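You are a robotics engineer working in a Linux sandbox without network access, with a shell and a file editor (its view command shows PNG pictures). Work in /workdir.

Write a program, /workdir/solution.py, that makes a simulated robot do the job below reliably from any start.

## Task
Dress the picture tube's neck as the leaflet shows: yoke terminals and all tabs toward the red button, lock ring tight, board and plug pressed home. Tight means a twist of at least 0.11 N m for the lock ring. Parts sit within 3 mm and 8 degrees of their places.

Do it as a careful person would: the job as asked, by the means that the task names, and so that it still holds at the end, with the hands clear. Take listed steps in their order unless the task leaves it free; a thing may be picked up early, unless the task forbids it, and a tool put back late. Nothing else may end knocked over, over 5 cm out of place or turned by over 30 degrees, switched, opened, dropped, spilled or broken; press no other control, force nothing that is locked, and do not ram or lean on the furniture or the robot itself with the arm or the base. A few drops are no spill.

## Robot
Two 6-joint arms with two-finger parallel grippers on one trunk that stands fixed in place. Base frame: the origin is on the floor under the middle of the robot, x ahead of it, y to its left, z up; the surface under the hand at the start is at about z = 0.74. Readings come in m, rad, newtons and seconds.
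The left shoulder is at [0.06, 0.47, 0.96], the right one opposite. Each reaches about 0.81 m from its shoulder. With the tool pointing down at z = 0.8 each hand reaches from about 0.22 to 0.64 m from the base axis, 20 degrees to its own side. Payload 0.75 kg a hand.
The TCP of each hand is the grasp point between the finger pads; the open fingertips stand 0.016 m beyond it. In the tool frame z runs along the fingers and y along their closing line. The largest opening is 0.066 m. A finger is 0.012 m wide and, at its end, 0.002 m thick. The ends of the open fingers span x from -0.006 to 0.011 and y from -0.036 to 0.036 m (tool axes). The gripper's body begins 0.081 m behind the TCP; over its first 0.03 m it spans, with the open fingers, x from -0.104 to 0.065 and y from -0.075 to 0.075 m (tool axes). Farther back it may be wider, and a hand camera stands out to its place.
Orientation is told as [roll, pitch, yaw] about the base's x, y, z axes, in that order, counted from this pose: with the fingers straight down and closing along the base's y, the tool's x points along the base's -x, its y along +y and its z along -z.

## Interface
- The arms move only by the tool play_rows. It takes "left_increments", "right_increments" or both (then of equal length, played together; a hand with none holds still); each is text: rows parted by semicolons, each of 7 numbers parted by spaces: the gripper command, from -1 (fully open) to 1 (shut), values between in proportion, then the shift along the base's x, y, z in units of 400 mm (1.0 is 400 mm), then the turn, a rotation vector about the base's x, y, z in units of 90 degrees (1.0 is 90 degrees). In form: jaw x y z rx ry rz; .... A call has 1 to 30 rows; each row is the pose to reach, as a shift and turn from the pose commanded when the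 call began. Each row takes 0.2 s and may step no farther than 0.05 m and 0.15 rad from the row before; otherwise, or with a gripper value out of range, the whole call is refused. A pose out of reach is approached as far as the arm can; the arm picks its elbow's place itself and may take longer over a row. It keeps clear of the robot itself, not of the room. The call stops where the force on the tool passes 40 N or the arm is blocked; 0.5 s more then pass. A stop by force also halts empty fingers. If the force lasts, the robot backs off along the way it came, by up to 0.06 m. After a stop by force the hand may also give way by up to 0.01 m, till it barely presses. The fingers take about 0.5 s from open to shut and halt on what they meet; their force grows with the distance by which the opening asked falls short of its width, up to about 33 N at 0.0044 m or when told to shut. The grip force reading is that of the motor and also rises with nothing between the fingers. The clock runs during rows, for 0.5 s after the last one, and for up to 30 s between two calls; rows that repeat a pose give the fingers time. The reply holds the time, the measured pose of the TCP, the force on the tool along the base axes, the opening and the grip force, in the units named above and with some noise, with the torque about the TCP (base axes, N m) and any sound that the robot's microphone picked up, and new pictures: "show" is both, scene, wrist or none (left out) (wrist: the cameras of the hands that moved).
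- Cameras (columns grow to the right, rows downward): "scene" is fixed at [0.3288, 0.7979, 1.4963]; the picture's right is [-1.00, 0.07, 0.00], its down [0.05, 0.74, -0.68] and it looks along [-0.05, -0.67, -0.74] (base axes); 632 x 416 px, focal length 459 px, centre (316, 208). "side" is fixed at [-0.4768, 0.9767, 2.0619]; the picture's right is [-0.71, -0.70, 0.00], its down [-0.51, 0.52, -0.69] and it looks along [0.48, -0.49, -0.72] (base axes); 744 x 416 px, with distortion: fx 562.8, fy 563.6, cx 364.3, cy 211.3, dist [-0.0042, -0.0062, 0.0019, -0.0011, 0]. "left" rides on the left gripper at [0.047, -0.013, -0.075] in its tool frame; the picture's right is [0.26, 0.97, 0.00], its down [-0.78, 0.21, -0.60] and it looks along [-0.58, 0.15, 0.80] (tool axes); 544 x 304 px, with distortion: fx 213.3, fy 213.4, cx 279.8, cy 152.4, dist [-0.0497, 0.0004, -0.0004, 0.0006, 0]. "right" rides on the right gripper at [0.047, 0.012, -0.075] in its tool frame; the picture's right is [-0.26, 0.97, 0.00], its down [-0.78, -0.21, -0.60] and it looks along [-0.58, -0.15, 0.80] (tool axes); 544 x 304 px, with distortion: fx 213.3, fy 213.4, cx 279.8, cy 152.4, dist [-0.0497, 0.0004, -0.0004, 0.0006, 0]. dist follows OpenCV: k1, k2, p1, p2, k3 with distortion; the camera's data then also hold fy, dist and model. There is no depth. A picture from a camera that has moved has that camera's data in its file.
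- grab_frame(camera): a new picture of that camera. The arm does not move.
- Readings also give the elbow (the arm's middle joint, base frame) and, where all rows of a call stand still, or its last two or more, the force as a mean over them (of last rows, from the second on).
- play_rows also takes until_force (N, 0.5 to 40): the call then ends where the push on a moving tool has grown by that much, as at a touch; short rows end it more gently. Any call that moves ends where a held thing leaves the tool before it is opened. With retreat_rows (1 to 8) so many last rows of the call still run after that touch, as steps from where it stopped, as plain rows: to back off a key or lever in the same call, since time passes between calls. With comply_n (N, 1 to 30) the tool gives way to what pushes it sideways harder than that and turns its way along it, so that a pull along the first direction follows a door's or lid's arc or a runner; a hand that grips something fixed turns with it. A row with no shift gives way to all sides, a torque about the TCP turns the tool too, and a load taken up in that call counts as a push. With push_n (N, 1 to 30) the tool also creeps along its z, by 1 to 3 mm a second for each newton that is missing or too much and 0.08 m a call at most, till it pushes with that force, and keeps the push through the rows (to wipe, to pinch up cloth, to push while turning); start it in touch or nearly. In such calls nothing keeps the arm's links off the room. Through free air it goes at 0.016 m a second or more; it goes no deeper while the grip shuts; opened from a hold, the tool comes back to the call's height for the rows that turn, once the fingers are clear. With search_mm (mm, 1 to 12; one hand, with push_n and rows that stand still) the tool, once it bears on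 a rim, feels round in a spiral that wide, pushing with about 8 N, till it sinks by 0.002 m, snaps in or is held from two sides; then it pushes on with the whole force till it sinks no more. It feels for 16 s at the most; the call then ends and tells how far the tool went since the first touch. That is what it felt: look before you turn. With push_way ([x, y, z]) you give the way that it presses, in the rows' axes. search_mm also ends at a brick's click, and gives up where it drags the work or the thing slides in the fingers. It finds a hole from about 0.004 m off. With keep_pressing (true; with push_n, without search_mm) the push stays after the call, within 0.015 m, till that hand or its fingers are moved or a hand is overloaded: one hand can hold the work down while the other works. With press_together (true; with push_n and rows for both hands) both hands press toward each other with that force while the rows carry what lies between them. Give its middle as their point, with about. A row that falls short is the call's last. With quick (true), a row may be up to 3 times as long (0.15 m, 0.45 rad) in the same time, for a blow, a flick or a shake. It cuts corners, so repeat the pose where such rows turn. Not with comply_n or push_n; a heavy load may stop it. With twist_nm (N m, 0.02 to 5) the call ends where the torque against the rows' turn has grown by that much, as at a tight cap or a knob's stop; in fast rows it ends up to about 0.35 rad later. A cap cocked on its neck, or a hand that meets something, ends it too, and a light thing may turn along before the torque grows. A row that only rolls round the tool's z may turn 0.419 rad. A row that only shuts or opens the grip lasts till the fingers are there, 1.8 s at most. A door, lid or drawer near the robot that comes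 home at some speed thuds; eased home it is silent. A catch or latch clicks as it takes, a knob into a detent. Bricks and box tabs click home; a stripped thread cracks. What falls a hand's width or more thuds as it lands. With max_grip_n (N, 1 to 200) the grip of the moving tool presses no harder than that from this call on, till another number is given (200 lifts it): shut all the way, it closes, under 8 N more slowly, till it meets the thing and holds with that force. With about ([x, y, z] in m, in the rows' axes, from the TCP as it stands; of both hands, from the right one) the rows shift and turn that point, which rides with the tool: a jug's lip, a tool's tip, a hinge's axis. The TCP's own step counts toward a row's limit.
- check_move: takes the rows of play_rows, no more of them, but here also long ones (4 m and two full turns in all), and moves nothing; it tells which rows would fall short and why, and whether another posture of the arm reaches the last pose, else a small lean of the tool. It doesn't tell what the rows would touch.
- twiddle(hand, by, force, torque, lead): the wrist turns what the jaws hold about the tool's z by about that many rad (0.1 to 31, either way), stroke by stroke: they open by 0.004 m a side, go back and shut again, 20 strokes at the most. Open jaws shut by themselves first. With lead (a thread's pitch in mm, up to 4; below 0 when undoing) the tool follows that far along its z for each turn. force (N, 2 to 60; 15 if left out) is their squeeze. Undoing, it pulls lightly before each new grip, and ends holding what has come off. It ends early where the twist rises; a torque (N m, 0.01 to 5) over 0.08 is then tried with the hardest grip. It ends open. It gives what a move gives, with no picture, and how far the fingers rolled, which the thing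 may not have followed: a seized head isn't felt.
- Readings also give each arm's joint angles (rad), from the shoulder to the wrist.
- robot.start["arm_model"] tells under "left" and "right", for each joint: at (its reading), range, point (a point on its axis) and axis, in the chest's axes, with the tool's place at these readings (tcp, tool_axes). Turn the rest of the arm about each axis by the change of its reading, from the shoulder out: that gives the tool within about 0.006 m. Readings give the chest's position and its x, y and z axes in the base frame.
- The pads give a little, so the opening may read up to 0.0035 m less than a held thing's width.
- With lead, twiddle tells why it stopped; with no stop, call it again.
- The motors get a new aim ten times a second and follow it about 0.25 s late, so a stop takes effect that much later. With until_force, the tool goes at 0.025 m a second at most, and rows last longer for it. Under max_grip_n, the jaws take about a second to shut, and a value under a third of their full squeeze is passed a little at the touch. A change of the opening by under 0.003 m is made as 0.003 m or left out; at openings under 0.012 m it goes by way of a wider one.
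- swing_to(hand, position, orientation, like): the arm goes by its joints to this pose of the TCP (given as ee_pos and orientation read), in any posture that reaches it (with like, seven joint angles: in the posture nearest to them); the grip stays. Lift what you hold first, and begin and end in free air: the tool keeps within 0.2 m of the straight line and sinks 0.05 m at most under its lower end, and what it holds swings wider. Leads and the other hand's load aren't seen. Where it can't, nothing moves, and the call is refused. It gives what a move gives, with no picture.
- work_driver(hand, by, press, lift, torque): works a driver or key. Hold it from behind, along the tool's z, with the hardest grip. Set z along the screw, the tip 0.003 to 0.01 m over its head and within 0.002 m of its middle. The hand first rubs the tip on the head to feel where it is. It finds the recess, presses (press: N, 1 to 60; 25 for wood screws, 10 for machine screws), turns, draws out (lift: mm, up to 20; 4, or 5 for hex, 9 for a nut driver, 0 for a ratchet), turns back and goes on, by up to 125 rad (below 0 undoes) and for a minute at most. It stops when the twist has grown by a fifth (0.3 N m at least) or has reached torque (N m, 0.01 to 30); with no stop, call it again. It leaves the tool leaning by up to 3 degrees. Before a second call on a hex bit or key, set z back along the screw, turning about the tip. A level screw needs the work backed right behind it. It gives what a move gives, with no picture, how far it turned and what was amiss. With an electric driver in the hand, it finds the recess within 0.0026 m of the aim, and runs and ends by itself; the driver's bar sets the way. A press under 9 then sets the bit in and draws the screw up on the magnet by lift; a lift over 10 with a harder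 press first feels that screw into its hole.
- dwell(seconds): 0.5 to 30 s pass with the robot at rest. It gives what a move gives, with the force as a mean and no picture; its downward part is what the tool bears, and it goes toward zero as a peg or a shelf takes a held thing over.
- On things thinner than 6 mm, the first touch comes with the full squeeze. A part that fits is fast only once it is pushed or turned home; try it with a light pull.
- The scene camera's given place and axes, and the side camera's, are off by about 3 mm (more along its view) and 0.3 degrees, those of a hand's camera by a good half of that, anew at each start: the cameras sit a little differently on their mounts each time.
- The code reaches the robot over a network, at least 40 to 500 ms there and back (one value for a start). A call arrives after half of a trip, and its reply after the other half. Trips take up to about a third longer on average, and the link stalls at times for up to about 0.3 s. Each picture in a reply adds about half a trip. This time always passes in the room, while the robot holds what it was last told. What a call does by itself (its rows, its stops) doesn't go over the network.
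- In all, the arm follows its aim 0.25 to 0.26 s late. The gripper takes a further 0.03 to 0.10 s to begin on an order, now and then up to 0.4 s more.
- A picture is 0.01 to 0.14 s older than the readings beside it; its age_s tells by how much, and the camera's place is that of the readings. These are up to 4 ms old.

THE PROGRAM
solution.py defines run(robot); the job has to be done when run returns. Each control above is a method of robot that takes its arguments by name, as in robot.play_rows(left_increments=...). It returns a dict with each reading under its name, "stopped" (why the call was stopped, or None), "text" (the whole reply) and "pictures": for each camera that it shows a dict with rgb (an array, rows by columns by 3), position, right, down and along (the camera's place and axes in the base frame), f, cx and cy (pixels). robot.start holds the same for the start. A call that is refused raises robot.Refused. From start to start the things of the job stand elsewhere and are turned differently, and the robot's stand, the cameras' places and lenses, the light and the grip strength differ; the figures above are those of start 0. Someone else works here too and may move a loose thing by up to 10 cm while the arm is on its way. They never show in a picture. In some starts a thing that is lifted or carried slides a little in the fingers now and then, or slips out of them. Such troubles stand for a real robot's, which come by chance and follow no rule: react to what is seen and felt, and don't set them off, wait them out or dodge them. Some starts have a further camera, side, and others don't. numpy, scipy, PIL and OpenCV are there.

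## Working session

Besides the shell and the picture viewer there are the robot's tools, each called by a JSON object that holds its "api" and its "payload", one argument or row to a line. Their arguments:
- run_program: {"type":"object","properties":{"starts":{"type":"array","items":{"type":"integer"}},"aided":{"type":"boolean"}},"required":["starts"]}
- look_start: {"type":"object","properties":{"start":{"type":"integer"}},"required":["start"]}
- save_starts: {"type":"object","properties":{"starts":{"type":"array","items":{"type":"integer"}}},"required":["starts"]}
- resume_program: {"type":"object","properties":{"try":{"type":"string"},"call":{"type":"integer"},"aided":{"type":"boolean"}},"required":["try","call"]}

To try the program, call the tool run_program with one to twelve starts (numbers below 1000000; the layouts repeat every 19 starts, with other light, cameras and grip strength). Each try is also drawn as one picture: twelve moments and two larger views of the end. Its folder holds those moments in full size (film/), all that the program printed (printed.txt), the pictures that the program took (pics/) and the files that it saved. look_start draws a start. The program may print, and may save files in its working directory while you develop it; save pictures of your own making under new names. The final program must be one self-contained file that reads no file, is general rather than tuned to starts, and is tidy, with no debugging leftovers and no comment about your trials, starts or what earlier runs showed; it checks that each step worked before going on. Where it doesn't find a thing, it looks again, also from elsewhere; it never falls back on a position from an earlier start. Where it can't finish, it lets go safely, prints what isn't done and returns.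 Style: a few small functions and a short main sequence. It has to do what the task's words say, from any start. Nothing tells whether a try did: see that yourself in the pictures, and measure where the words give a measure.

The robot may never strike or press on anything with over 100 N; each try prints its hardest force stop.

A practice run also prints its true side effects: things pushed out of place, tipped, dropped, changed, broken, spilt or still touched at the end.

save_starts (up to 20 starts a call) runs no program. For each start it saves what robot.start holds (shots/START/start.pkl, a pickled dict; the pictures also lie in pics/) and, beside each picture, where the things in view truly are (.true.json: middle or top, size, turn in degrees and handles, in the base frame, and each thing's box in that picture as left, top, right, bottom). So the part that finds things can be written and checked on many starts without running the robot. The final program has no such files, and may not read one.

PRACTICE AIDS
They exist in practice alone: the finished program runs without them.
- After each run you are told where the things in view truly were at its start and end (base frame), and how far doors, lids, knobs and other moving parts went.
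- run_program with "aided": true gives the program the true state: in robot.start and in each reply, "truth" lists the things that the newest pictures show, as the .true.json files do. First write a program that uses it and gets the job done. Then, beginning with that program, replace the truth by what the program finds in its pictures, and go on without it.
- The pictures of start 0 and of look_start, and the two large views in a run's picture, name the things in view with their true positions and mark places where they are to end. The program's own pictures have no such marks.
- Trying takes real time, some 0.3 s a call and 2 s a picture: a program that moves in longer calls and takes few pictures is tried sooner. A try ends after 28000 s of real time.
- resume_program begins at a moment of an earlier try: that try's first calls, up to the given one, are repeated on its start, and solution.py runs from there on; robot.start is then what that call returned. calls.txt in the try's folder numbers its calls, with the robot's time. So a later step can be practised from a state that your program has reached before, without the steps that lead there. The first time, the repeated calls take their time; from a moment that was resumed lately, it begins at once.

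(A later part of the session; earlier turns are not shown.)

```bash
cd /workdir && cat src/10_geom.py src/15_shapes.py src/20_arm.py
```

```text
import functools
import itertools
from dataclasses import dataclass, field

import cv2
import numpy as np
from scipy import ndimage
from scipy.spatial import ConvexHull
from scipy.spatial.transform import Rotation

MM = 0.001
DEG = np.pi / 180
X, Y, Z = np.eye(3)
SKEW = np.array([np.cross(np.eye(3), axis).ravel() for axis in (X, Y, Z)])
inverse = np.linalg.inv


class Trouble(Exception):
    """A step did not work out."""


# ---------------------------------------------------------------- geometry
# Poses are 4 x 4 matrices. Most helpers also take whole stacks of their arguments.

def length(vector):
    return np.sqrt(np.square(vector).sum(-1))


def unit(vector):
    return vector / (length(vector)[..., None] + 1e-12)


def wrap(angle, period=2 * np.pi):
    return (angle + period / 2) % period - period / 2


def ramp(value, zero, one):
    return np.clip((value - zero) / (one - zero), 0, 1)


def rot(vector):
    """Rotation matrix of a rotation vector."""
    vector = np.asarray(vector, float)
    angle = length(vector)[..., None, None] + 1e-12
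    skew = (vector @ SKEW).reshape(*vector.shape, 3) / angle
    return np.eye(3) + np.sin(angle) * skew + (1 - np.cos(angle)) * skew @ skew


def turn(axis, angle):
    return rot(np.multiply.outer(angle, axis))


def frame(origin=(0, 0, 0), axes=np.eye(3)):
    pose = np.zeros(np.broadcast_shapes(np.shape(origin)[:-1], np.shape(axes)[:-2]) + (4, 4))
    pose[..., :3, :3], pose[..., :3, 3], pose[..., 3, 3] = axes, origin, 1
    return pose


def spot(pose):
    return pose[..., :3, 3]


def upright(origin, yaw=0.0):
    return frame(origin, turn(Z, yaw))


def apply(pose, points):
    return points @ np.swapaxes(pose[..., :3, :3], -1, -2) + spot(pose)[..., None, :]


def shifted(pose, shift):
    return frame(spot(pose) + shift, pose[..., :3, :3])


def nudge(change):
    """The pose given by six numbers: a shift and a rotation vector."""
    return frame(change[..., :3], rot(change[..., 3:6]))


def offset(a, b):
    """The six numbers that lead from pose a to pose b, in a's axes."""
    step = inverse(a) @ b
    turned = Rotation.from_matrix(step[..., :3, :3].reshape(-1, 3, 3)).as_rotvec()
    return np.concatenate([spot(step), turned.reshape(spot(step).shape)], -1)


def gap(a, b):
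    """Distance and angle between two poses."""
    step = offset(a, b)
    return length(step[..., :3]), length(step[..., 3:])


def heading(pose):
    return np.arctan2(pose[..., 1, 0], pose[..., 0, 0])


def angle_between(a, b):
    return np.arccos(np.clip((a * b).sum(-1), -1, 1))


def slant(pose):
    """Angle between a pose's z axis and the vertical."""
    return angle_between(pose[..., :3, 2], Z)


def hand_axes(yaw, lean=0.0):
    """Tool axes with the fingers down, then leant so that they point along the yaw."""
    return turn(Z, yaw) @ turn(Y, np.pi - lean)


def linearise(function, count):
    """Value and derivatives at zero of a function of count numbers."""
    values = function(np.eye(count + 1, count, -1) * 1e-5)
    return values[0], np.moveaxis(values[1:] - values[0], 0, -1) / 1e-5


# ---------------------------------------------------------------- shapes (sizes in millimetres)

class Pipe:
    """An upright cylinder, hollow if it has a bore. Edges are measured only where their rounding is given."""

    def __init__(self, colour, radius, bore, heights, rounding=None):
        self.colour, self.rounding = colour, rounding
        self.radius, self.bore = radius * MM, bore * MM
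        self.low, self.high = np.array(heights) * MM
        self.points = np.concatenate([self.circle(self.radius, z, 6 * MM)
                                      for z in np.linspace(self.low, self.high, 2 + int((self.high - self.low) / 0.015))])

    @staticmethod
    def circle(radius, z, spacing):
        angles = np.linspace(0, 2 * np.pi, int(2 * np.pi * radius / spacing) + 4, endpoint=False)
        return np.column_stack([radius * np.cos(angles), radius * np.sin(angles), np.full(len(angles), z)])

    @staticmethod
    def within(radius, origin, rays):
        a, b = np.square(rays[:, :2]).sum(1) + 1e-12, rays[:, :2] @ origin[:2]
        square = b * b - a * (origin[:2] @ origin[:2] - radius ** 2)
        root = np.where(square > 0, np.sqrt(abs(square)), -np.inf)
        return (-b - root) / a, (-b + root) / a

    def hit(self, origin, rays):
        """How far along each ray the solid begins."""
        ends = np.array([[self.low - origin[2]], [self.high - origin[2]]]) / (rays[:, 2] + 1e-12)
        enter, leave = self.within(self.radius, origin, rays)
        near, far = np.maximum(ends.min(0), enter), np.minimum(ends.max(0), leave)
        if self.bore:
            enter, leave = self.within(self.bore, origin, rays)
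            near = np.where((enter < near) & (near < leave), leave, near)
        return np.where((0 < near) & (near < far), near, np.inf)

    def distance(self, points):
        r = length(points[:, :2])
        across = np.maximum(r - self.radius, self.bore - r if self.bore else -1)
        along = np.maximum(self.low - points[:, 2], points[:, 2] - self.high)
        return np.where((across > 0) & (along > 0), np.hypot(across, along), np.maximum(across, along))

    def edges(self, eye, spacing):
        """Points on the rims and on the outline as seen from eye, each with the edge's direction."""
        for radius, z in itertools.product({self.radius, self.bore} - {0}, (self.low, self.high)):
            points = self.circle(radius, z, spacing)
            yield points, unit(np.cross(Z, points))
        if length(eye[:2]) > self.radius:
            heights = np.arange(self.low + spacing, self.high - spacing, spacing)
            for side in (-1, 1):
                angle = np.arctan2(eye[1], eye[0]) + side * np.arccos(self.radius / length(eye[:2]))
                yield turn(Z, angle)[:, 0] * self.radius + np.outer(heights, Z), np.tile(Z, (len(heights), 1))


class Block:
    """A box, or a tapered one if its far end has other sides."""

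    def __init__(self, colour, xs, ys, heights, rounding=None, far=None, spacing=12):
        self.colour, self.rounding = colour, rounding
        self.low, self.high = np.array(sorted(heights)) * MM
        ends = zip(((xs, ys), far or (xs, ys)), heights)
        self.corners = np.array([[[(x, y, z) for y in end[1]] for x in end[0]] for end, z in ends]) * MM
        self.planes = np.unique(ConvexHull(self.corners.reshape(-1, 3)).equations.round(9), axis=0)
        points = self.corners
        for axis in range(3):
            count = min(2 + int(length(np.diff(self.corners, axis=axis)).max() / MM / spacing), 12)
            points = np.linspace(points.take(0, axis), points.take(1, axis), count, axis=axis)
        points = points.reshape(-1, 3)
        self.points = points[self.distance(points) > -0.1 * MM]

    def hit(self, origin, rays):
        """How far along each ray the solid begins."""
        rate = self.planes[:, :3] @ rays.T + 1e-12
        crossing = -(self.planes @ np.append(origin, 1))[:, None] / rate
        near, far = np.where(rate < 0, crossing, 0).max(0), np.where(rate > 0, crossing, np.inf).min(0)
        return np.where((0 < near) & (near < far), near, np.inf)

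    def distance(self, points):
        return (self.planes[:, :3] @ points.T + self.planes[:, 3:]).max(0)

    def edges(self, eye, spacing):
        """Points on the edges, each with the edge's direction."""
        for axis in range(3):
            for a, b in zip(*(self.corners.take(end, axis).reshape(4, 3) for end in (0, 1))):
                points = np.linspace(a, b, 2 + int(length(b - a) / spacing))[1:-1]
                yield points, np.tile(unit(b - a), (len(points), 1))


class Shape:
    """Solids that belong together. The origin is under the middle; tabs and terminals point along x."""

    def __init__(self, *solids, period=2 * np.pi, level=None):
        self.solids, self.period = solids, period
        self.points = np.concatenate([solid.points for solid in solids])
        self.height = self.points[:, 2].max()
        self.level = self.height if level is None else level * MM
        self.size = length(self.points).max()
        self.radius = length(self.points[:, :2]).max()
        self.colours = sorted({solid.colour for solid in solids} - {"any"})

    def distance(self, pose, points):
        local = apply(inverse(pose), points)
        return np.min([solid.distance(local) for solid in self.solids], axis=0)


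def cast(rays, placed):
    """Depth and colour of what rays from the origin meet first among (shape, pose) pairs."""
    depth, colour = np.full(len(rays), np.inf), np.full(len(rays), "any", "U8")
    for shape, pose in placed:
        origin, local = spot(inverse(pose)), rays @ pose[:3, :3]
        for solid in shape.solids:
            hit = solid.hit(origin, local)
            nearer = hit < depth
            depth[nearer], colour[nearer] = hit[nearer], solid.colour
    return depth, colour


def plus_minus(*halves):
    return [(-half, half) for half in halves]


def magnet(colour):
    return Shape(Pipe(colour, 23, 15.3, (0, 4), 1.6), Block(colour, (21, 33), (-5, 5), (0.5, 3.1), 1.2))


@functools.cache
def finger_pair(opening, margin):
    inner = opening / 2 - margin
    return Shape(*(Block("any", (-2 - margin, 8 + margin), (side * inner, side * (inner + 2 + 2 * margin)),
                         (16 + margin, -56), far=((-33 - margin, 34 + margin), (side * (inner + 5), side * (inner + 29))),
                         spacing=7) for side in (-1, 1)))


def fingers(opening, margin=0):
    """The fingers in the tool frame."""
    return finger_pair(round(opening / MM), margin)


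ROUND = 0.0
SHAPES = {
    "cushion": Shape(Pipe("black", 28, 19.3, (0, 6), 3), period=ROUND),
    "yoke": Shape(Pipe("cream", 15.1, 0, (38, 86.2), 4), Pipe("cream", 23, 0, (33.7, 38), 1),
                  Block("cream", (22.5, 33), (-10.7, 10.7), (11.3, 29.8), 0.5),
                  Pipe("copper", 27.5, 0, (0, 9)), Pipe("copper", 24.5, 0, (9, 21)), Pipe("any", 21.5, 0, (21, 34)),
                  level=45),
    "red ring": magnet("red"), "blue ring": magnet("blue"), "yellow ring": magnet("yellow"),
    "spacer": Shape(Pipe("grey", 21.2, 15.5, (0, 3), 1.4), period=ROUND),
    "lock ring": Shape(Pipe("white", 21, 15.2, (10.5, 12), 1.4), Pipe("any", 21, 15.2, (0, 10.5)), period=ROUND),
    "board": Shape(Block("green", *plus_minus(23, 23), (13, 14.8), 0.5),
                   Block("dark", *plus_minus(6, 10), (14.8, 24.7), 1.5),
                   Block("any", *plus_minus(8, 10), (0, 13)), period=np.pi, level=15),
    "plug": Shape(Block("orange", *plus_minus(6, 10), (0, 16), 1.2),
                  *(Block("brass", (-1.2, 1.2), (y - 1.2, y + 1.2), (-8, 0)) for y in (-5, 5)), period=np.pi, level=8),
    "tube": Shape(Block("wood", *plus_minus(76, 92), (2, 8), 4), Block("felt", *plus_minus(71, 87), (0, 9)),
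                  Block("slate", *plus_minus(52, 68), (8, 28), far=plus_minus(65, 82)),
                  Block("slate", *plus_minus(65, 82), (28, 68), far=plus_minus(28, 28)),
                  Block("red", (40, 53), (-7, 7), (50, 59)),
                  Pipe("glass", 30, 0, (68.5, 69.7), 0), Pipe("glass", 15, 0, (69.7, 80)),
                  Pipe("glass", 11.5, 0, (69.7, 174), 5), Block("dark", *plus_minus(4.9, 7.1), (174, 185), 2), level=10),
}
REST = Shape(Block("any", *plus_minus(29, 6.5), (-8, 0)))
PLATFORM = Shape(Block("any", (-300, 195), (-800, 800), (700, 835), spacing=999))
LEAFLET = Shape(Block("any", (128, 335), (-215, 215), (0, 270), far=((320, 335), (-215, 215)), spacing=999))
JOB_BOARD = Shape(Block("any", (-200, 330), (-360, 360), (-20, 0), spacing=999))
HAND = Shape(Block("any", (-26, 26), (-79, 79), (-96, -74)), Block("any", (37, 58), (-22, 22), (-88, -66)),
             Block("any", (-42, 24), (-36, 36), (-135, -82)), Block("any", (-116, -42), (-36, 36), (-138, -94)),
             Pipe("any", 44, 0, (-230, -135)))

# ---------------------------------------------------------------- the arms

JOINTS = [0, 1, 3, 4, 5, 6]
OPEN = 0.066
FINGERTIP = np.array([3, 0, 16]) * MM
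# Spread of the reading errors: joint zeros, sag of three joints, base shift, camera mount.
ERROR_SPREAD = np.array([12, 15, 15, 40, 50, 40, 8, 6, 3, 12, 12, 12, 1.5, 1.5, 1.5, 3, 3, 3]) * MM
# Torque (N m) on each joint from the upper arm, the forearm and the hand when they stick out level.
GRAVITY = np.array([[0, 6.9, 0, 0, 0, 0], [0, 4.1, 4.1, 0, 0, 0], [0, 0.8, 0.8, 0, 0.8, 0]])
FRICTION = np.array([4, 2, 2, 2.3, 2.5, 6.5]) * MM
NEGLIGIBLE = np.array([0.8, 0.8, 1, 1.5, 1.5, 4]) * MM


def camera_pose(picture):
    axes = np.column_stack([picture["right"], picture["down"], picture["along"]])
    return frame(picture["position"], Rotation.from_matrix(axes).as_matrix())


class Kinematics:
    """Where one arm is at given joint readings, allowing for the errors of those readings."""

    def __init__(self, start, name):
        model = start["arm_model"][name]
        points = np.array(model["point"])[JOINTS]
        upper = points[2] - points[1]
        self.name, self.side = name, np.sign(model["axis"][0][2])
        self.shoulder = points[1] + start["chest position"]
        self.upper, self.fore, self.hand = length(np.array([upper, points[4] - points[2], model["tcp"] - points[4]]))
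        self.crank = np.arctan2(upper @ turn(Z, self.side * model["at"][0])[:, 0], upper[2]) - model["at"][1]
        self.limits = np.array(model["range"])[JOINTS].T
        self.errors = np.zeros(len(ERROR_SPREAD))
        tool = self.forward(np.array(start[name + "_joint angles"])[JOINTS])
        self.mount = inverse(tool) @ camera_pose(start["pictures"][name])

    def links(self, q):
        """Elbow, wrist and tool axes at joint angles q."""
        q = np.moveaxis(q, -1, 0)
        swivel = turn(Z, self.side * q[0])
        elbow = self.shoulder + self.upper * (swivel @ turn(Y, q[1] + self.crank))[..., 2]
        forearm = swivel @ turn(Y, q[1] + q[2])
        axes = forearm @ turn(Z, self.side * q[3]) @ turn(Y, q[4]) @ turn(Z, self.side * q[5])
        return elbow, elbow + self.fore * forearm[..., 2], axes

    def forward(self, q):
        _, wrist, axes = self.links(q)
        return frame(wrist + self.hand * axes[..., 2], axes)

    def backward(self, pose, roll):
        """Joint angles for a tool pose, with the elbow up and the forearm's roll nearest to the given one."""
        w = np.moveaxis(spot(pose) - self.hand * pose[..., :3, 2] - self.shoulder, -1, 0)
        cosine = (np.square(w).sum(0) - self.upper ** 2 - self.fore ** 2) / (2 * self.upper * self.fore)
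        bend, bearing = np.arccos(np.clip(cosine, -1, 1)), np.arctan2(w[1], w[0])
        rise = np.arctan2(np.hypot(w[0], w[1]), w[2]) - np.arctan2(self.fore * np.sin(bend), self.upper + self.fore * cosine)
        m = turn(Y, -rise - bend) @ turn(Z, -bearing) @ pose[..., :3, :3]
        flip = np.where(np.cos(self.side * np.arctan2(m[..., 1, 2], m[..., 0, 2]) - roll) < 0, -1, 1)
        return np.stack([self.side * bearing, rise - self.crank, bend + self.crank,
                         self.side * np.arctan2(flip * m[..., 1, 2], flip * m[..., 0, 2]),
                         flip * np.arccos(np.clip(m[..., 2, 2], -1, 1)),
                         self.side * np.arctan2(flip * m[..., 2, 1], -flip * m[..., 2, 0])], -1)

    def levers(self, q):
        """How far the upper arm, the forearm and the hand stick out, as shares of their lengths."""
        return np.sin(q @ np.array([[0, 0, 0], [1, 1, 1], [0, 1, 1], [0, 0, 0], [0, 0, 1], [0, 0, 0]]) + self.crank * X)

    def offsets(self, q, errors):
        return errors[..., :6] + (errors[..., 6:9] * self.levers(q)) @ np.eye(6)[[1, 2, 4]]

    def tool_at(self, q, errors=None):
        """Where the tool truly is when the joints read q."""
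        errors = self.errors if errors is None else errors
        return shifted(self.forward(q + self.offsets(q, errors)), errors[..., 9:12])

    def camera_at(self, q, errors=None):
        errors = self.errors if errors is None else errors
        return self.tool_at(q, errors) @ self.mount @ nudge(errors[..., 12:])

    def joints_for(self, pose, roll=0.0):
        """The readings at which the tool is truly at the pose."""
        q = self.backward(shifted(pose, -self.errors[9:12]), roll)
        return q - self.offsets(q - self.errors[:6], self.errors)

    def room(self, q):
        """How far (rad) joint angles are from their limits and from a stretched elbow."""
        limits = np.minimum(q - self.limits[0], self.limits[1] - q).min(-1)
        return np.minimum(limits, (q[..., 2] - self.crank - 0.16) / 2)


class Arm(Kinematics):
    """One arm in motion. It aims past its goal by the sag and the friction of its joints, and learns both."""

    def __init__(self, robot, name):
        super().__init__(robot.start, name)
        self.robot, self.jaw = robot, -1.0
        self.read(robot.start)
        self.aim, self.looks, self.tints = self.q, [], []
        self.lag, self.friction = np.zeros(6), FRICTION.copy()
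        self.held, self.grip = None, None

    @property
    def pose(self):
        return self.tool_at(self.q)

    @property
    def eye(self):
        """The camera's pose in the tool frame."""
        return self.mount @ nudge(self.errors[12:])

    def read(self, reply):
        self.reply = reply
        self.q = np.array(reply[self.name + "_joint angles"])[JOINTS]
        self.width = reply[self.name + "_gripper_width"]
        return not reply["stopped"]

    def aims(self, q, way):
        """What to command so that joints which move this way (1, -1, or 0 at rest) come to q."""
        load = self.levers(q) @ GRAVITY
        return q + self.lag - 2.7 * MM * load + way * (self.friction + 1.35 * MM * abs(load))

    def play(self, aims, **options):
        start, poses = self.forward(self.aim), self.forward(np.array(aims))
        turns = Rotation.from_matrix(poses[:, :3, :3] @ start[:3, :3].T).as_rotvec()
        rows = np.column_stack([np.full(len(poses), self.jaw), (spot(poses) - spot(start)) / 0.4, turns / (np.pi / 2)])
        text = ";".join(" ".join(f"{value:.6f}" for value in row) for row in rows)
        self.aim = aims[-1]
        if self.read(self.robot.play_rows(**{self.name + "_increments": text}, **options)):
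            return True
        self.aim = self.q
        return False

    def swing(self, q):
        """Go by the joints, through free air. Rows can do that too, but not by way of a straight wrist."""
        aim = self.aims(q, np.sign(q - self.q) * (abs(q - self.q) > 0.02))
        pose = self.forward(aim)
        angles = Rotation.from_matrix(pose[:3, :3] @ hand_axes(0).T).as_euler("xyz")
        try:
            reply = self.robot.swing_to(hand=self.name, position=spot(pose).tolist(), orientation=angles.tolist(),
                                        like=np.insert(aim, 2, 0).tolist())
        except self.robot.Refused:
            if min(self.q[4] * np.sign(q[4]), abs(q[4])) < 0.2:
                raise Trouble(f"the {self.name} arm cannot swing on from here") from None
            path = np.linspace(self.q, q, 3 + int(abs(q - self.q).sum() / 0.07))[1:]
            return all(self.follow(part) for part in np.array_split(path, 1 + len(path) // 26))
        self.aim = aim
        return self.read(reply)

    def line(self, goal, step):
        """Joint readings along the straight way to a pose."""
        change = offset(self.pose, goal)
        count = min(int(max(length(change[:3]) / step, length(change[3:]) / 0.05)) + 1, 26)
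        path = self.joints_for(self.pose @ nudge(np.linspace(change / count, change, count)), self.q[3])
        path += np.round((self.q - path[0]) / (2 * np.pi)) * 2 * np.pi
        if self.room(path).min() < -0.04 or abs(np.diff(path, axis=0, prepend=[self.q])).max() > 0.5:
            raise Trouble(f"the {self.name} arm cannot go straight on from here")
        return path

    def go(self, goal, step=10 * MM, **options):
        """Go straight to a pose."""
        return self.follow(self.line(goal, step), **options)

    def follow(self, path, free=True, **options):
        """Go by way of these joint readings. In free air the joints are then eased, so that they do not creep on."""
        last, way, aims = self.q, np.zeros(6), []
        for q in path:
            moved = abs(q - last) > NEGLIGIBLE
            way, last = np.where(moved, np.sign(q - last), way), np.where(moved, q, last)
            aims.append(self.aims(last, way))
        if not self.play(aims + aims[-1:] * 2 + [self.aims(last, 0)] * free, **options):
            return False
        if free:
            short = np.clip(last - self.q, -12 * MM, 12 * MM) * abs(way)
            self.lag += 0.5 * short
            self.friction = np.clip(self.friction + 0.15 * short * way, FRICTION - 2 * MM, FRICTION + 5 * MM)
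        return True

    def settle(self, goal, within=0.7 * MM):
        """Go to a pose and correct till the readings agree with it."""
        for attempt in range(8):
            distance, angle = gap(self.pose, goal)
            if max(distance, angle * 0.06) < within * (1 + attempt / 8):
                return
            if not self.go(goal):
                raise Trouble(f"the {self.name} arm was stopped: {self.reply['stopped']}")
        if gap(self.pose, goal)[0] > within + 3 * MM:
            raise Trouble(f"the {self.name} arm does not get to its place")

    def wiggle(self, goal, calls=2, radius=1.5 * MM):
        """Creep straight to a pose while the wrist goes round in small circles, so that a tight fit finds its way in."""
        ends = self.q + wrap(self.joints_for(goal, self.q[3]) - self.q)
        for path in np.split(np.linspace(self.q, ends, 24 * calls), calls):
            phase = np.arange(24) * np.pi / 3
            size = radius / self.hand * np.minimum(np.minimum(np.arange(1, 25), np.arange(23, -1, -1)) / 2, 1)
            path[:, 3] += size * np.sin(phase) / np.sin(path[:, 4])
            path[:, 4] += size * np.cos(phase)
            self.follow(path)

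    def open_to(self, opening, newtons=200):
        self.jaw = float(np.clip(1 - 2 * opening / OPEN, -1, 1))
        self.play([self.aim] * 3, max_grip_n=newtons)

    def refine(self, given):
        """Sharpen the joint readings with a camera pose, which is free of their steps but has a bias of its own."""
        def tools(bias):
            true = frame(spot(cameras) + bias[:, None, :3], rot(bias[:, None, 3:6]) @ cameras[:, :3, :3])
            return true @ inverse(self.mount @ nudge(bias[:, None, 6:]))

        self.looks.append((self.forward(self.q), given))
        read, cameras = np.array(self.looks).swapaxes(0, 1)
        errors, slopes = linearise(lambda bias: offset(read, tools(bias)) * [5, 5, 5, 1, 1, 1], 12)
        bias = -np.linalg.lstsq(np.vstack([slopes.reshape(-1, 12), 0.7 * np.eye(6, 12)]),
                                np.append(errors, np.zeros(6)), rcond=None)[0]
        self.q = self.q + wrap(self.backward(tools(bias[None])[0, -1], self.q[3]) - self.q)
        self.mount = self.mount @ nudge(bias[6:])

    def look(self):
        """A new picture from the hand's camera, with the fingers marked as hiding what is behind them."""
        picture = self.robot.grab_frame(camera=self.name)["pictures"][self.name]
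        self.refine(camera_pose(picture))
        view = View(picture, self)
        view.hide(fingers(self.width, 2), inverse(self.eye))
        return view
```

```bash
cd /workdir && cat src/30_vision.py src/40_map.py src/50_bench.py
```

```text
# ---------------------------------------------------------------- seeing

# Colours are told by the logarithms of red / green, of green / blue and of the brightness.
# Hues: angle, its spread, least strength. Greys: least and most brightness, least red / green, most strength.
HUES = {"red": (8, 20, 0.6), "orange": (54, 14, 0.8), "yellow": (84, 13, 0.8), "green": (135, 25, 0.5),
        "blue": (-132, 25, 0.42), "wood": (66, 20, 0.4), "brass": (70, 20, 0.45), "copper": (38, 20, 0.3),
        "felt": (115, 30, 0.25)}
GREYS = {"black": (0, 4.25, -0.1, 0.15), "dark": (0, 4.0, -1, 0.3), "slate": (3.4, 4.45, -0.09, 0.15),
         "grey": (3.9, 5.15, -0.09, 0.15), "glass": (4.35, 6, -0.13, 0.17), "cream": (4.4, 6, -0.07, 0.26),
         "white": (4.4, 6, -0.1, 0.2)}
MAT_COLOUR = np.array([96, 102, 98])
EDGE_NOISE = 0.6


def tones(rgb):
    red, green, blue = np.moveaxis(np.log(rgb + 6), -1, 0)
    return red - green - 0.12, green - blue - 0.12, (red + green + blue) / 3


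def likeness(rgb, colour):
    """How well colours match a named one, from 0 to 1."""
    a, b, light = tones(rgb)
    if colour in HUES:
        hue, spread, least = HUES[colour]
        off = abs(wrap(np.arctan2(b, a) - hue * DEG)) / DEG
        return ramp(off, spread * 1.4, spread * 0.7) * ramp(np.hypot(a, b), least * 0.75, least * 1.15)
    if colour in GREYS:
        low, high, warm, most = GREYS[colour]
        bright = ramp(light, 4.3, 5.25) if colour == "white" else ramp(np.minimum(light - low, high - light), -0.15, 0.15)
        return bright * ramp(a, warm - 0.035, warm + 0.035) * ramp(np.hypot(a, b), most + 0.05, most - 0.05)
    return 0 * light


def balanced(rgb, samples):
    """A picture scaled so that the job board has its usual colour. samples: the board's pixels in this camera so far."""
    pixels = rgb[::9, ::9].reshape(-1, 3)
    a, b, light = tones(pixels)
    samples.append(pixels[(abs(a + 0.21) < 0.11) & (abs(b + 0.11) < 0.12) & (abs(light - 4.65) < 0.45)])
    pixels = np.concatenate(samples[:12])
    return rgb * (MAT_COLOUR / np.median(pixels, 0)).astype(np.float32) if len(pixels) > 50 else rgb


class View:
    """A picture with its lens. Points and poses given to it are in the camera's frame."""

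    def __init__(self, picture, arm=None):
        self.arm, self.q = arm, arm and arm.q
        self.pose = arm.camera_at(self.q) if arm else camera_pose(picture)
        self.focal = np.array([picture["f"], picture.get("fy", picture["f"])])
        self.centre = np.array([picture["cx"], picture["cy"]])
        self.lens = picture.get("dist", np.zeros(5))
        rgb = balanced(cv2.GaussianBlur(picture["rgb"].astype(np.float32), (0, 0), 0.7), arm.tints if arm else [])
        self.image = np.dstack([rgb, np.ones(rgb.shape[:2], np.float32)])

    def hide(self, shape, pose):
        """Mark the part of the picture that a shape covers as unseen."""
        rows, columns = self.image.shape[:2]
        flat = (np.stack(np.meshgrid(np.arange(1, columns, 3), np.arange(1, rows, 3)), -1) - self.centre) / self.focal
        straight = flat
        for _ in range(3):
            straight = flat / (1 + self.lens[0] * np.square(straight).sum(-1, keepdims=True))
        rays = np.dstack([straight, np.ones(flat.shape[:2])])
        free = np.isinf(cast(rays.reshape(-1, 3), [(shape, pose)])[0]).reshape(flat.shape[:2])
        self.image[..., 3] *= cv2.resize(free.astype(np.float32), (columns, rows))

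    def project(self, points):
        flat = points[..., :2] / np.maximum(points[..., 2:], MM)
        k1, k2, p1, p2, k3 = self.lens
        r = np.minimum(np.square(flat).sum(-1, keepdims=True), 4)
        scale = 1 + r * (k1 + r * (k2 + r * k3)) + 2 * (flat @ [p2, p1])[..., None]
        return (flat * scale + r * [p2, p1]) * self.focal + self.centre

    def sample(self, pixels):
        """Colours at a grid of pixels, and whether they are seen."""
        values = cv2.remap(self.image, np.clip(pixels, -9, 9999).astype(np.float32), None, cv2.INTER_LINEAR)
        return values[..., :3], values[..., 3] > 0.9


def match(view, shape, guesses, plane, reach):
    """Slide each guess over a plane, up to reach either way: its best score by colours, and its pose there."""
    points = apply(guesses[::3], shape.points).reshape(-1, 3)
    shadow = points * (spot(plane) @ plane[:3, 2] / (points @ plane[:3, 2]))[:, None]
    half = min(abs(apply(inverse(plane), shadow)).max(), 1.6 * shape.size) + 6 * MM
    cells = 18 if reach > half / 2 else 30
    step, rim, side = half / cells, int(reach / half * cells) + 1, 2 * cells + 1
    ticks = np.arange(-cells - rim, cells + rim + 1) * step
    grid = np.stack(np.meshgrid(ticks, ticks, indexing="ij"), -1) @ plane[:3, :2].T + spot(plane)
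    rgb, seen = view.sample(view.project(grid))
    likes = {colour: likeness(rgb, colour) * seen for colour in shape.colours}
    if max(like.sum() for like in likes.values()) < 0.03 * side ** 2:
        return np.zeros(len(guesses)), guesses
    rays = grid[rim:-rim, rim:-rim].reshape(-1, 3)
    colours = np.array([cast(rays, [(shape, guess)])[1] for guess in guesses]).reshape(-1, side, side)
    scores, weights = 0.0, 1e-6
    for colour, like in likes.items():
        inside = colours == colour
        around = ndimage.maximum_filter(inside, (1, *[1 + 2 * (cells // 9)] * 2)) & ~inside
        within, beside = np.split(mean_under(like, seen, np.concatenate([inside, around])), 2, axis=1)
        weight = np.sqrt(inside.sum((1, 2)))
        scores, weights = scores + weight * (within - beside), weights + weight
    places = np.column_stack(np.divmod(scores.argmax(0), 2 * rim + 1))
    return scores.max(0) / weights, shifted(guesses, (places - rim) * step @ plane[:3, :2].T)


def mean_under(values, seen, masks):
    """Mean of the seen values under each mask, for every place of the mask."""
    masks = masks.astype(np.float32)
    total, count = (np.array([cv2.matchTemplate(image.astype(np.float32), mask, cv2.TM_CCORR).ravel() for mask in masks]).T
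                    for image in (values, seen))
    return total / np.maximum(count, 0.7 * masks.sum((1, 2)) + 1e-6)


def expected_edges(view, shape, pose, others):
    """Points of a shape where the colour should change. With each: whether it is on a lower rim, whether on a
    round solid, its pixel, the edge's normal there, and the colours before and after."""
    eye = spot(inverse(pose))
    rows = []
    for solid in (solid for solid in shape.solids if solid.rounding is not None):
        for points, along in solid.edges(eye, max(2.5 * length(eye - shape.level * Z) / view.focal[0], MM)):
            across = unit(np.cross(points - eye, along))
            square = np.where(along[:, 2] > 0.5, abs(across).sum(1) if isinstance(solid, Block) else 1,
                              abs(across[:, 2]) + length(across[:, :2]))
            rows.append(np.column_stack([points, along, across, solid.rounding * MM * (square - 1),
                                         points[:, 2] < solid.low + 1e-6, np.full(len(points), isinstance(solid, Pipe))]))
    points, along, across, cut, lower, circular = np.hsplit(np.concatenate(rows), [3, 6, 9, 10, 11])
    reach = length(points - eye)
    (deep_a, a), (deep_b, b) = (cast(apply(pose, points + sign * across * reach[:, None] / view.focal[0]),
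                                     [(shape, pose), *others]) for sign in (-0.4, 0.4))
    points = points + across * cut * np.clip(30 * (np.minimum(deep_a, 2) - np.minimum(deep_b, 2)), -1, 1)[:, None]
    pixels, ahead, aside = (view.project(apply(pose, points + 0.1 * MM * way)) for way in (0, along, across))
    normals = unit(ahead - pixels)[:, ::-1] * [-1, 1]
    normals *= np.sign(((aside - pixels) * normals).sum(1))[:, None]
    keep = (a != b) & (np.maximum(deep_a, deep_b) > 1 - MM / reach)
    keep &= view.sample(pixels[:, None] + normals[:, None] * np.array([[-3], [3]]))[1].all(1)
    return [values[keep] for values in (points, lower, circular, pixels, normals, a, b)]


def find_edges(view, pixels, normals, before, after, width):
    """How far along each normal the one colour turns into the other, and whether it does."""
    ticks = np.arange(-width - 3, width + 3.1, 0.5)
    rgb, seen = view.sample(pixels[:, None] + normals[:, None] * ticks[:, None])
    profile = np.zeros(seen.shape)
    for colour in {*before, *after}:
        profile += likeness(rgb, colour) * (1.0 * (before == colour) - (after == colour))[:, None]
    total, middle = np.cumsum(profile, 1), np.arange(6, len(ticks) - 6)
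    steps = (total[:, middle - 1] - total[:, middle - 6] - total[:, middle + 5] + total[:, middle]) / 5
    contrast = length(np.log(rgb[:, middle - 3] + 6) - np.log(rgb[:, middle + 3] + 6))
    steps += 0.3 * ramp(contrast, 0.1, 0.7) - 0.15 * abs(ticks[middle]) / width
    steps *= seen[:, middle - 4] & seen[:, middle + 4]
    rough = ticks[middle[steps.argmax(1)]]
    fine = rough
    for _ in range(2):
        rgb = view.sample(pixels[:, None] + normals[:, None] * (fine[:, None] + np.arange(-2.5, 2.6, 0.5))[..., None])[0]
        change = rgb[:, :1] - rgb[:, -1:]
        share = np.clip(((rgb - rgb[:, -1:]) * change).sum(2) / (np.square(change).sum(2) + 1e-6), 0, 1)
        fine = fine - 2.5 + (share[:, 1:] + share[:, :-1]).sum(1) / 4
    return fine, (steps.max(1) > 0.35) & (abs(fine - rough) < 1.8) & (length(change[:, 0]) > 9)


@dataclass
class Sighting:
    """A pose in a camera's frame. For a nudge of it, base + slope @ nudge is the misfit to the picture."""
    arm: "Arm"
    q: np.ndarray
    pose: np.ndarray
    base: np.ndarray
    slope: np.ndarray
    share: float


def fit(view, shape, guess, spread, pivot, others=(), widths=(5, 3, 2)):
    """Fit a shape's edges to the picture. spread: how far off the guess may be, in the pivot's frame on the shape."""
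    state, spread = np.zeros(8), np.append(spread, [0.3, 0.6])

    def placed(change):
        return guess @ pivot @ nudge(change) @ inverse(pivot)

    def misfit(poses, extras):
        """Edges look a little swollen, and dark lower rims a little high: two extra unknowns."""
        local = np.where(circular, points @ turn(Z, heading(inverse(pose) @ poses)), points)
        model = view.project(apply(poses, local + lower * MM * Z * (0.5 + extras[:, 1, None, None])))
        return ((model - pixels) * normals).sum(-1) + extras[:, :1] * outward

    for width in widths:
        pose = placed(state)
        points, lower, circular, pixels, normals, before, after = expected_edges(view, shape, pose, others)
        if len(points) < 12:
            return None
        shift, found = find_edges(view, pixels, normals, before, after, width)
        if found.sum() < 10:
            return None
        outward = (1.0 * np.isin(before, shape.colours) - np.isin(after, shape.colours))[found]
        pixels = pixels + normals * shift[:, None]
        points, lower, circular, pixels, normals = (v[found] for v in (points, lower, circular, pixels, normals))
        for scale in (width / 2, width / 3, width / 5):
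            errors, slopes = linearise(lambda step: misfit(placed(state + step), (state + step)[:, 6:]), 8)
            weights = 1 / np.hypot(1, errors / scale) / EDGE_NOISE
            state -= np.linalg.lstsq(np.vstack([slopes * weights[:, None], np.diag(1 / spread)]),
                                     np.append(errors * weights, state / spread), rcond=None)[0]
    best = placed(state)
    errors, slopes = linearise(lambda step: misfit(best @ nudge(step[:, 2:]), state[6:] + step[:, :2]), 8)
    prior = np.column_stack([np.eye(2, 8), state[6:]]) / spread[6:, None]
    root = np.linalg.qr(np.vstack([np.column_stack([slopes, errors]) * weights[:, None], prior]), "r")[2:8, 2:]
    return Sighting(view.arm, view.q, best, *blurred(root, best, points.mean(0)), (abs(errors) < 0.9).sum() / len(found))


def blurred(root, pose, middle):
    """Base and slope of a fit, weakened by what the camera's pose and the shape round the middle may be off."""
    ray = middle - spot(inverse(pose))
    doubt = np.diag([(0.15 * MM + 0.001 * length(ray)) ** 2] * 3 + [(0.8 * DEG) ** 2] * 3)
    doubt[:3, :3] += np.outer(ray, ray) * 0.008 ** 2
    slope = np.hstack([root[:, :3], root[:, 3:6] + root[:, :3] @ (middle @ SKEW).reshape(3, 3)])
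    root = np.linalg.solve(np.linalg.cholesky(np.eye(6) + slope @ doubt @ slope.T), root)
    return root[:, 6], root[:, :6]


def share_seen(view, shape, pose, others):
    """How much of a shape, posed in the base frame, is near enough, in the picture and not behind other things."""
    points = apply(inverse(view.pose) @ pose, shape.points[::1 + len(shape.points) // 60])
    if view.arm and length(points).min() > 0.38:
        return 0.0
    return np.mean(view.sample(view.project(points)[None])[1][0] & (cast(points, others)[0] > 0.97))

# ---------------------------------------------------------------- where things are

MAT = 0.748
LEVELS = MAT + np.array([0, 8, -8]) * MM  # the job board, the rests on it, the table beside it
FLAT = np.array([60 * MM, 60 * MM, 0.2 * MM, 0.2 * DEG, 0.2 * DEG, 1.0])
LOOSE = np.array([60 * MM, 60 * MM, 8 * MM, 15 * DEG, 15 * DEG, 1.0])


def lying(name):
    """How a thing lies on a spot at the origin."""
    return frame((-8 * MM, 0, 6 * MM), turn(Y, np.pi / 2)) if name == "plug" else frame()


@dataclass(eq=False)
class Mark:
    """A thing at rest, seen in one picture or more. spread: how far it may be from the expected pose."""
    name: str
    pose: np.ndarray
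    expected: np.ndarray
    spread: np.ndarray
    sightings: list = field(default_factory=list)
    votes: np.ndarray = 0.0  # how well the pictures so far agree with each way that it might be turned

    @property
    def shape(self):
        return SHAPES[self.name]

    @property
    def middle(self):
        return spot(self.pose @ frame(self.shape.level * Z))

    def note(self, sighting):
        """Keep a sighting in place of any from the same spot, and only so many in all."""
        kept = [s for s in self.sightings if s.arm is not sighting.arm or abs(s.q - sighting.q).max() > 0.04]
        self.sightings = kept[:8] + kept[8:][-8:] + [sighting]

    def seen_in(self, view):
        return any(sighting.q is view.q for sighting in self.sightings)

    def lay_flat(self):
        """Take the thing to lie flat from now on, if it nearly does on one of the known levels."""
        foot = self.pose @ inverse(lying(self.name))
        level = LEVELS[abs(LEVELS - foot[2, 3]).argmin()]
        if abs(level - foot[2, 3]) < 3.5 * MM and slant(foot) < 6 * DEG:
            self.expected, self.spread = upright([*foot[:2, 3], level], heading(foot)) @ lying(self.name), FLAT


def level_offset(mark, pose):
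    """Like offset, but in level axes whichever way the thing lies."""
    level = frame(spot(mark.expected))
    return offset(level, pose @ inverse(mark.expected) @ level)


def sighting_misfits(arm, pairs):
    """Misfits of (mark, sighting) pairs, and their slopes along the arm's errors and the marks' nudges."""
    marks, seen, base, slope, q = map(np.array, zip(*[(mark.pose, s.pose, s.base, s.slope, s.q) for mark, s in pairs]))

    def misfit(steps):
        cameras = arm.camera_at(q, arm.errors + steps[:, None, 6:])
        return base + (slope @ offset(cameras @ seen, marks @ nudge(steps[:, None]))[..., None])[..., 0]

    return linearise(misfit, 6 + len(arm.errors))


def adjust(arms, marks, rounds=2):
    """Find the poses of the marks and the arms' reading errors that explain all sightings best."""
    count = len(ERROR_SPREAD)
    slots = {mark: 2 * count + 6 * i + np.arange(6) for i, mark in enumerate(marks)}
    for _ in range(rounds):
        matrix, pull = np.zeros((2 * count + 6 * len(marks),) * 2), np.zeros(2 * count + 6 * len(marks))

        def add(columns, errors, slopes, weight=1.0):
            matrix[np.ix_(columns, columns)] += weight * slopes.T @ slopes
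            pull[columns] += weight * slopes.T @ errors

        for mark in marks:
            add(slots[mark], *linearise(lambda step: level_offset(mark, mark.pose @ nudge(step)) / mark.spread, 6))
        for i, arm in enumerate(arms):
            own = i * count + np.arange(count)
            add(own, arm.errors / ERROR_SPREAD, np.diag(1 / ERROR_SPREAD))
            pairs = [(mark, s) for mark in marks for s in mark.sightings if s.arm is arm]
            for (mark, _), errors, slopes in zip(pairs, *sighting_misfits(arm, pairs)) if pairs else ():
                add(np.append(slots[mark], own), errors, slopes, 1 / np.sqrt(1 + errors @ errors / 8))
        step = -np.linalg.solve(matrix, pull)
        for i, arm in enumerate(arms):
            arm.errors = arm.errors + step[i * count:(i + 1) * count]
        for mark in marks:
            mark.pose = mark.pose @ nudge(step[slots[mark]] * [1, 1, 1, 1, 1, mark.shape.period != ROUND])



# ---------------------------------------------------------------- the bench

ORDER = ["cushion", "yoke", "red ring", "red ring", "spacer", "blue ring", "blue ring", "spacer",
         "yellow ring", "yellow ring", "lock ring", "board", "plug"]
ON_RESTS = {"cushion", "red ring", "blue ring", "yellow ring", "spacer"}
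TILE = 0.1
TILES = np.array(list(itertools.product(np.arange(0.23, 0.6, TILE), np.arange(-0.55, 0.7, TILE), [MAT])))


class Bench:
    """What stands where, as far as the cameras have shown it."""

    def __init__(self, robot):
        self.robot = robot
        self.arms = [Arm(robot, name) for name in ("left", "right")]
        self.marks, self.loose, self.stack = [], [], []
        self.fixtures = [(PLATFORM, frame())]
        self.rough = True

    @property
    def tube(self):
        return next((mark for mark in self.stack + self.loose if mark.name == "tube"), None)

    def missing(self):
        found = [mark.name for mark in self.loose + self.stack] + [arm.held for arm in self.arms]
        return [name for name in SHAPES if found.count(name) < (["tube"] + ORDER).count(name)]

    def standing(self, without=None):
        """Shapes and poses of all that stands on the table."""
        things = [(mark.shape, mark.pose) for mark in self.loose + self.stack if mark is not without]
        return things + self.fixtures + ([(LEAFLET, frame(spot(self.tube.pose)))] if self.tube else [])

    def scenery(self, view, without=None):
        """The same in a camera's frame, with what its hand holds."""
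        camera, arm = inverse(view.pose), view.arm
        held = [(SHAPES[arm.held], inverse(arm.eye) @ arm.grip)] if arm and arm.held else []
        return [(shape, camera @ pose) for shape, pose in self.standing(without)] + held

    def add(self, group, name, pose, spread, sightings=()):
        mark = Mark(name, pose, pose, spread, [s for s in sightings if s.arm])
        self.marks.append(mark)
        group.append(mark)
        return mark

    def update(self, *views):
        self.marks = [mark for mark in self.marks if mark.sightings or mark in self.loose + self.stack]
        adjust(self.arms, self.marks, 4 if self.rough else 2)
        for view in (view for view in views if view.arm):
            view.pose = view.arm.camera_at(view.q)
        for mark in self.loose:
            if mark.spread is LOOSE and len(mark.sightings) > 2 and not self.rough:
                mark.lay_flat()

    def slide(self, view, name, pose, reach, step=20 * DEG):
        """Scores by colours for a thing near a pose, for each way of turning it, and its poses."""
        shape, camera = SHAPES[name], inverse(view.pose)
        plane = frame(spot(pose @ frame(shape.level * Z)))
        period = 2 * np.pi if name == "plug" else shape.period
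        yaws = np.arange(0, period + 1e-6, step)[:-1 if period else None]
        scores, poses = match(view, shape, camera @ plane @ upright(0 * Z, yaws) @ inverse(plane) @ pose, camera @ plane, reach)
        return scores, view.pose @ poses

    def best_slide(self, *arguments):
        return max(zip(*self.slide(*arguments)), key=lambda found: found[0])

    def measure(self, view, name, pose, others, flat):
        """Fit a thing that stands near a pose to a picture."""
        spread = [4 * MM, 4 * MM, 2 * MM, 2 * DEG, 2 * DEG, 10 * DEG] if flat else \
            [4 * MM, 4 * MM, 8 * MM, 8 * DEG, 8 * DEG, 10 * DEG]
        level = inverse(pose) @ frame(spot(pose @ frame(SHAPES[name].level * Z)))
        sighting = fit(view, SHAPES[name], inverse(view.pose) @ pose, spread, level, others)
        return sighting if sighting and sighting.share > 0.5 else None

    def recheck(self, view, mark):
        """Measure a loose thing anew, turn it the way that the pictures favour, or strike it off if it is gone."""
        others = self.scenery(view, mark)
        seen = share_seen(view, mark.shape, mark.pose, others)
        if seen < 0.55:
            return
        scores, poses = self.slide(view, mark.name, mark.pose, 45 * MM if self.rough else 8 * MM)
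        mark.votes = 0.8 * mark.votes + scores * (seen / length(spot(view.pose) - mark.middle)) ** 3
        best = mark.votes.argmax()
        flat = mark.spread is FLAT and not self.rough
        sighting = self.measure(view, mark.name, poses[best], others, flat) if scores[best] > 0.2 else None
        distance, angle = gap(mark.pose, poses[best])
        if sighting and (angle > 30 * DEG or distance > 6 * MM and not self.rough):
            self.rough or print("   reset", mark.name, round(scores[best], 2), distance * 1e3, angle / DEG)  # dev
            mark.pose, mark.sightings, mark.votes = poses[best], [], np.roll(mark.votes, -best)
            mark.expected = mark.pose
        if sighting:
            mark.note(sighting)
        elif seen > 0.9 and scores.max() < 0.15 and not self.rough:
            self.loose.remove(mark)
            print("   lost", mark.name, scores.max())  # dev

    def observe(self, view):
        """Take in a hand's picture: measure the things in it anew, and look for those that are missing."""
        for mark in list(self.loose):
            self.recheck(view, mark)
        for mark in self.stack:
            if (mark.name in ("tube", "yoke") or mark is self.stack[-1]) and length(spot(view.pose) - mark.middle) < 0.4:
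                if sighting := self.measure(view, mark.name, mark.pose, self.scenery(view, mark), True):
                    mark.note(sighting)
        self.update(view)
        if self.missing():
            self.discover(view)
        return view

    def stack_shift(self, view):
        """How far beside its mapped place the tube with its parts stands, going by this picture alone."""
        slopes, errors = [np.diag(1 / np.array([1.2, 1.2, 0.8])) / MM], [np.zeros(3)]
        for mark in self.stack:
            for s in (s for s in mark.sightings if s.q is view.q):
                errors.append(s.base + s.slope @ offset(view.pose @ s.pose, mark.pose))
                slopes.append(s.slope[:, :3] @ mark.pose[:3, :3].T)
                VERBOSE and print("      ", mark.name, round(s.share, 2), errors[-1] @ errors[-1])  # dev
        return -np.linalg.lstsq(np.vstack(slopes), np.concatenate(errors), rcond=None)[0]

    def discover(self, view):
        """Search a whole picture for the missing things."""
        finds = []
        for name in self.missing() if self.tube else ["tube"]:
            for tile in TILES:
                near = not view.arm or length(tile - spot(view.pose)) < 0.43
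                if near and (not self.tube or length(tile - self.tube.middle) < 0.5):
                    pose = frame(tile + 8 * MM * Z * (name in ON_RESTS)) @ lying(name)
                    finds.append((*self.best_slide(view, name, pose, TILE / 2, np.pi), name))
        for score, pose, name in sorted(finds, key=lambda find: -find[0]):
            if score < 0.25 or name not in self.missing():
                continue
            shape, others = SHAPES[name], self.scenery(view)
            for _ in range(2):
                score, pose = self.best_slide(view, name, pose, shape.size / 4 + 3 * MM)
            taken = any(length((mark.middle - spot(pose))[:2]) < max(mark.shape.radius, shape.radius) / 2
                        for mark in self.loose + self.stack)
            if score > 0.4 and not taken and share_seen(view, shape, pose, others) > 0.8:
                if sighting := self.measure(view, name, pose, others, False):
                    flat = self.rough and name not in ("yoke", "plug")
                    self.add(self.loose, name, pose, FLAT if flat else LOOSE, [sighting])
                    self.rough or print("   found", name, round(score, 2), spot(pose) * 1e3, heading(pose) / DEG)  # dev
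        self.update(view)

    def review(self, views):
        """Measure everything again, now that the arms' errors are roughly known. Forget what only one picture shows."""
        self.update(*views)
        self.rough = False
        for mark in self.marks:
            mark.sightings = []
        for mark in self.loose:
            for view in views:
                others = self.scenery(view, mark)
                if share_seen(view, mark.shape, mark.pose, others) > 0.55:
                    mark.sightings += filter(None, [self.measure(view, mark.name, mark.pose, others, mark.spread is FLAT)])
        self.loose = [mark for mark in self.loose if mark.sightings]
        self.update()
```

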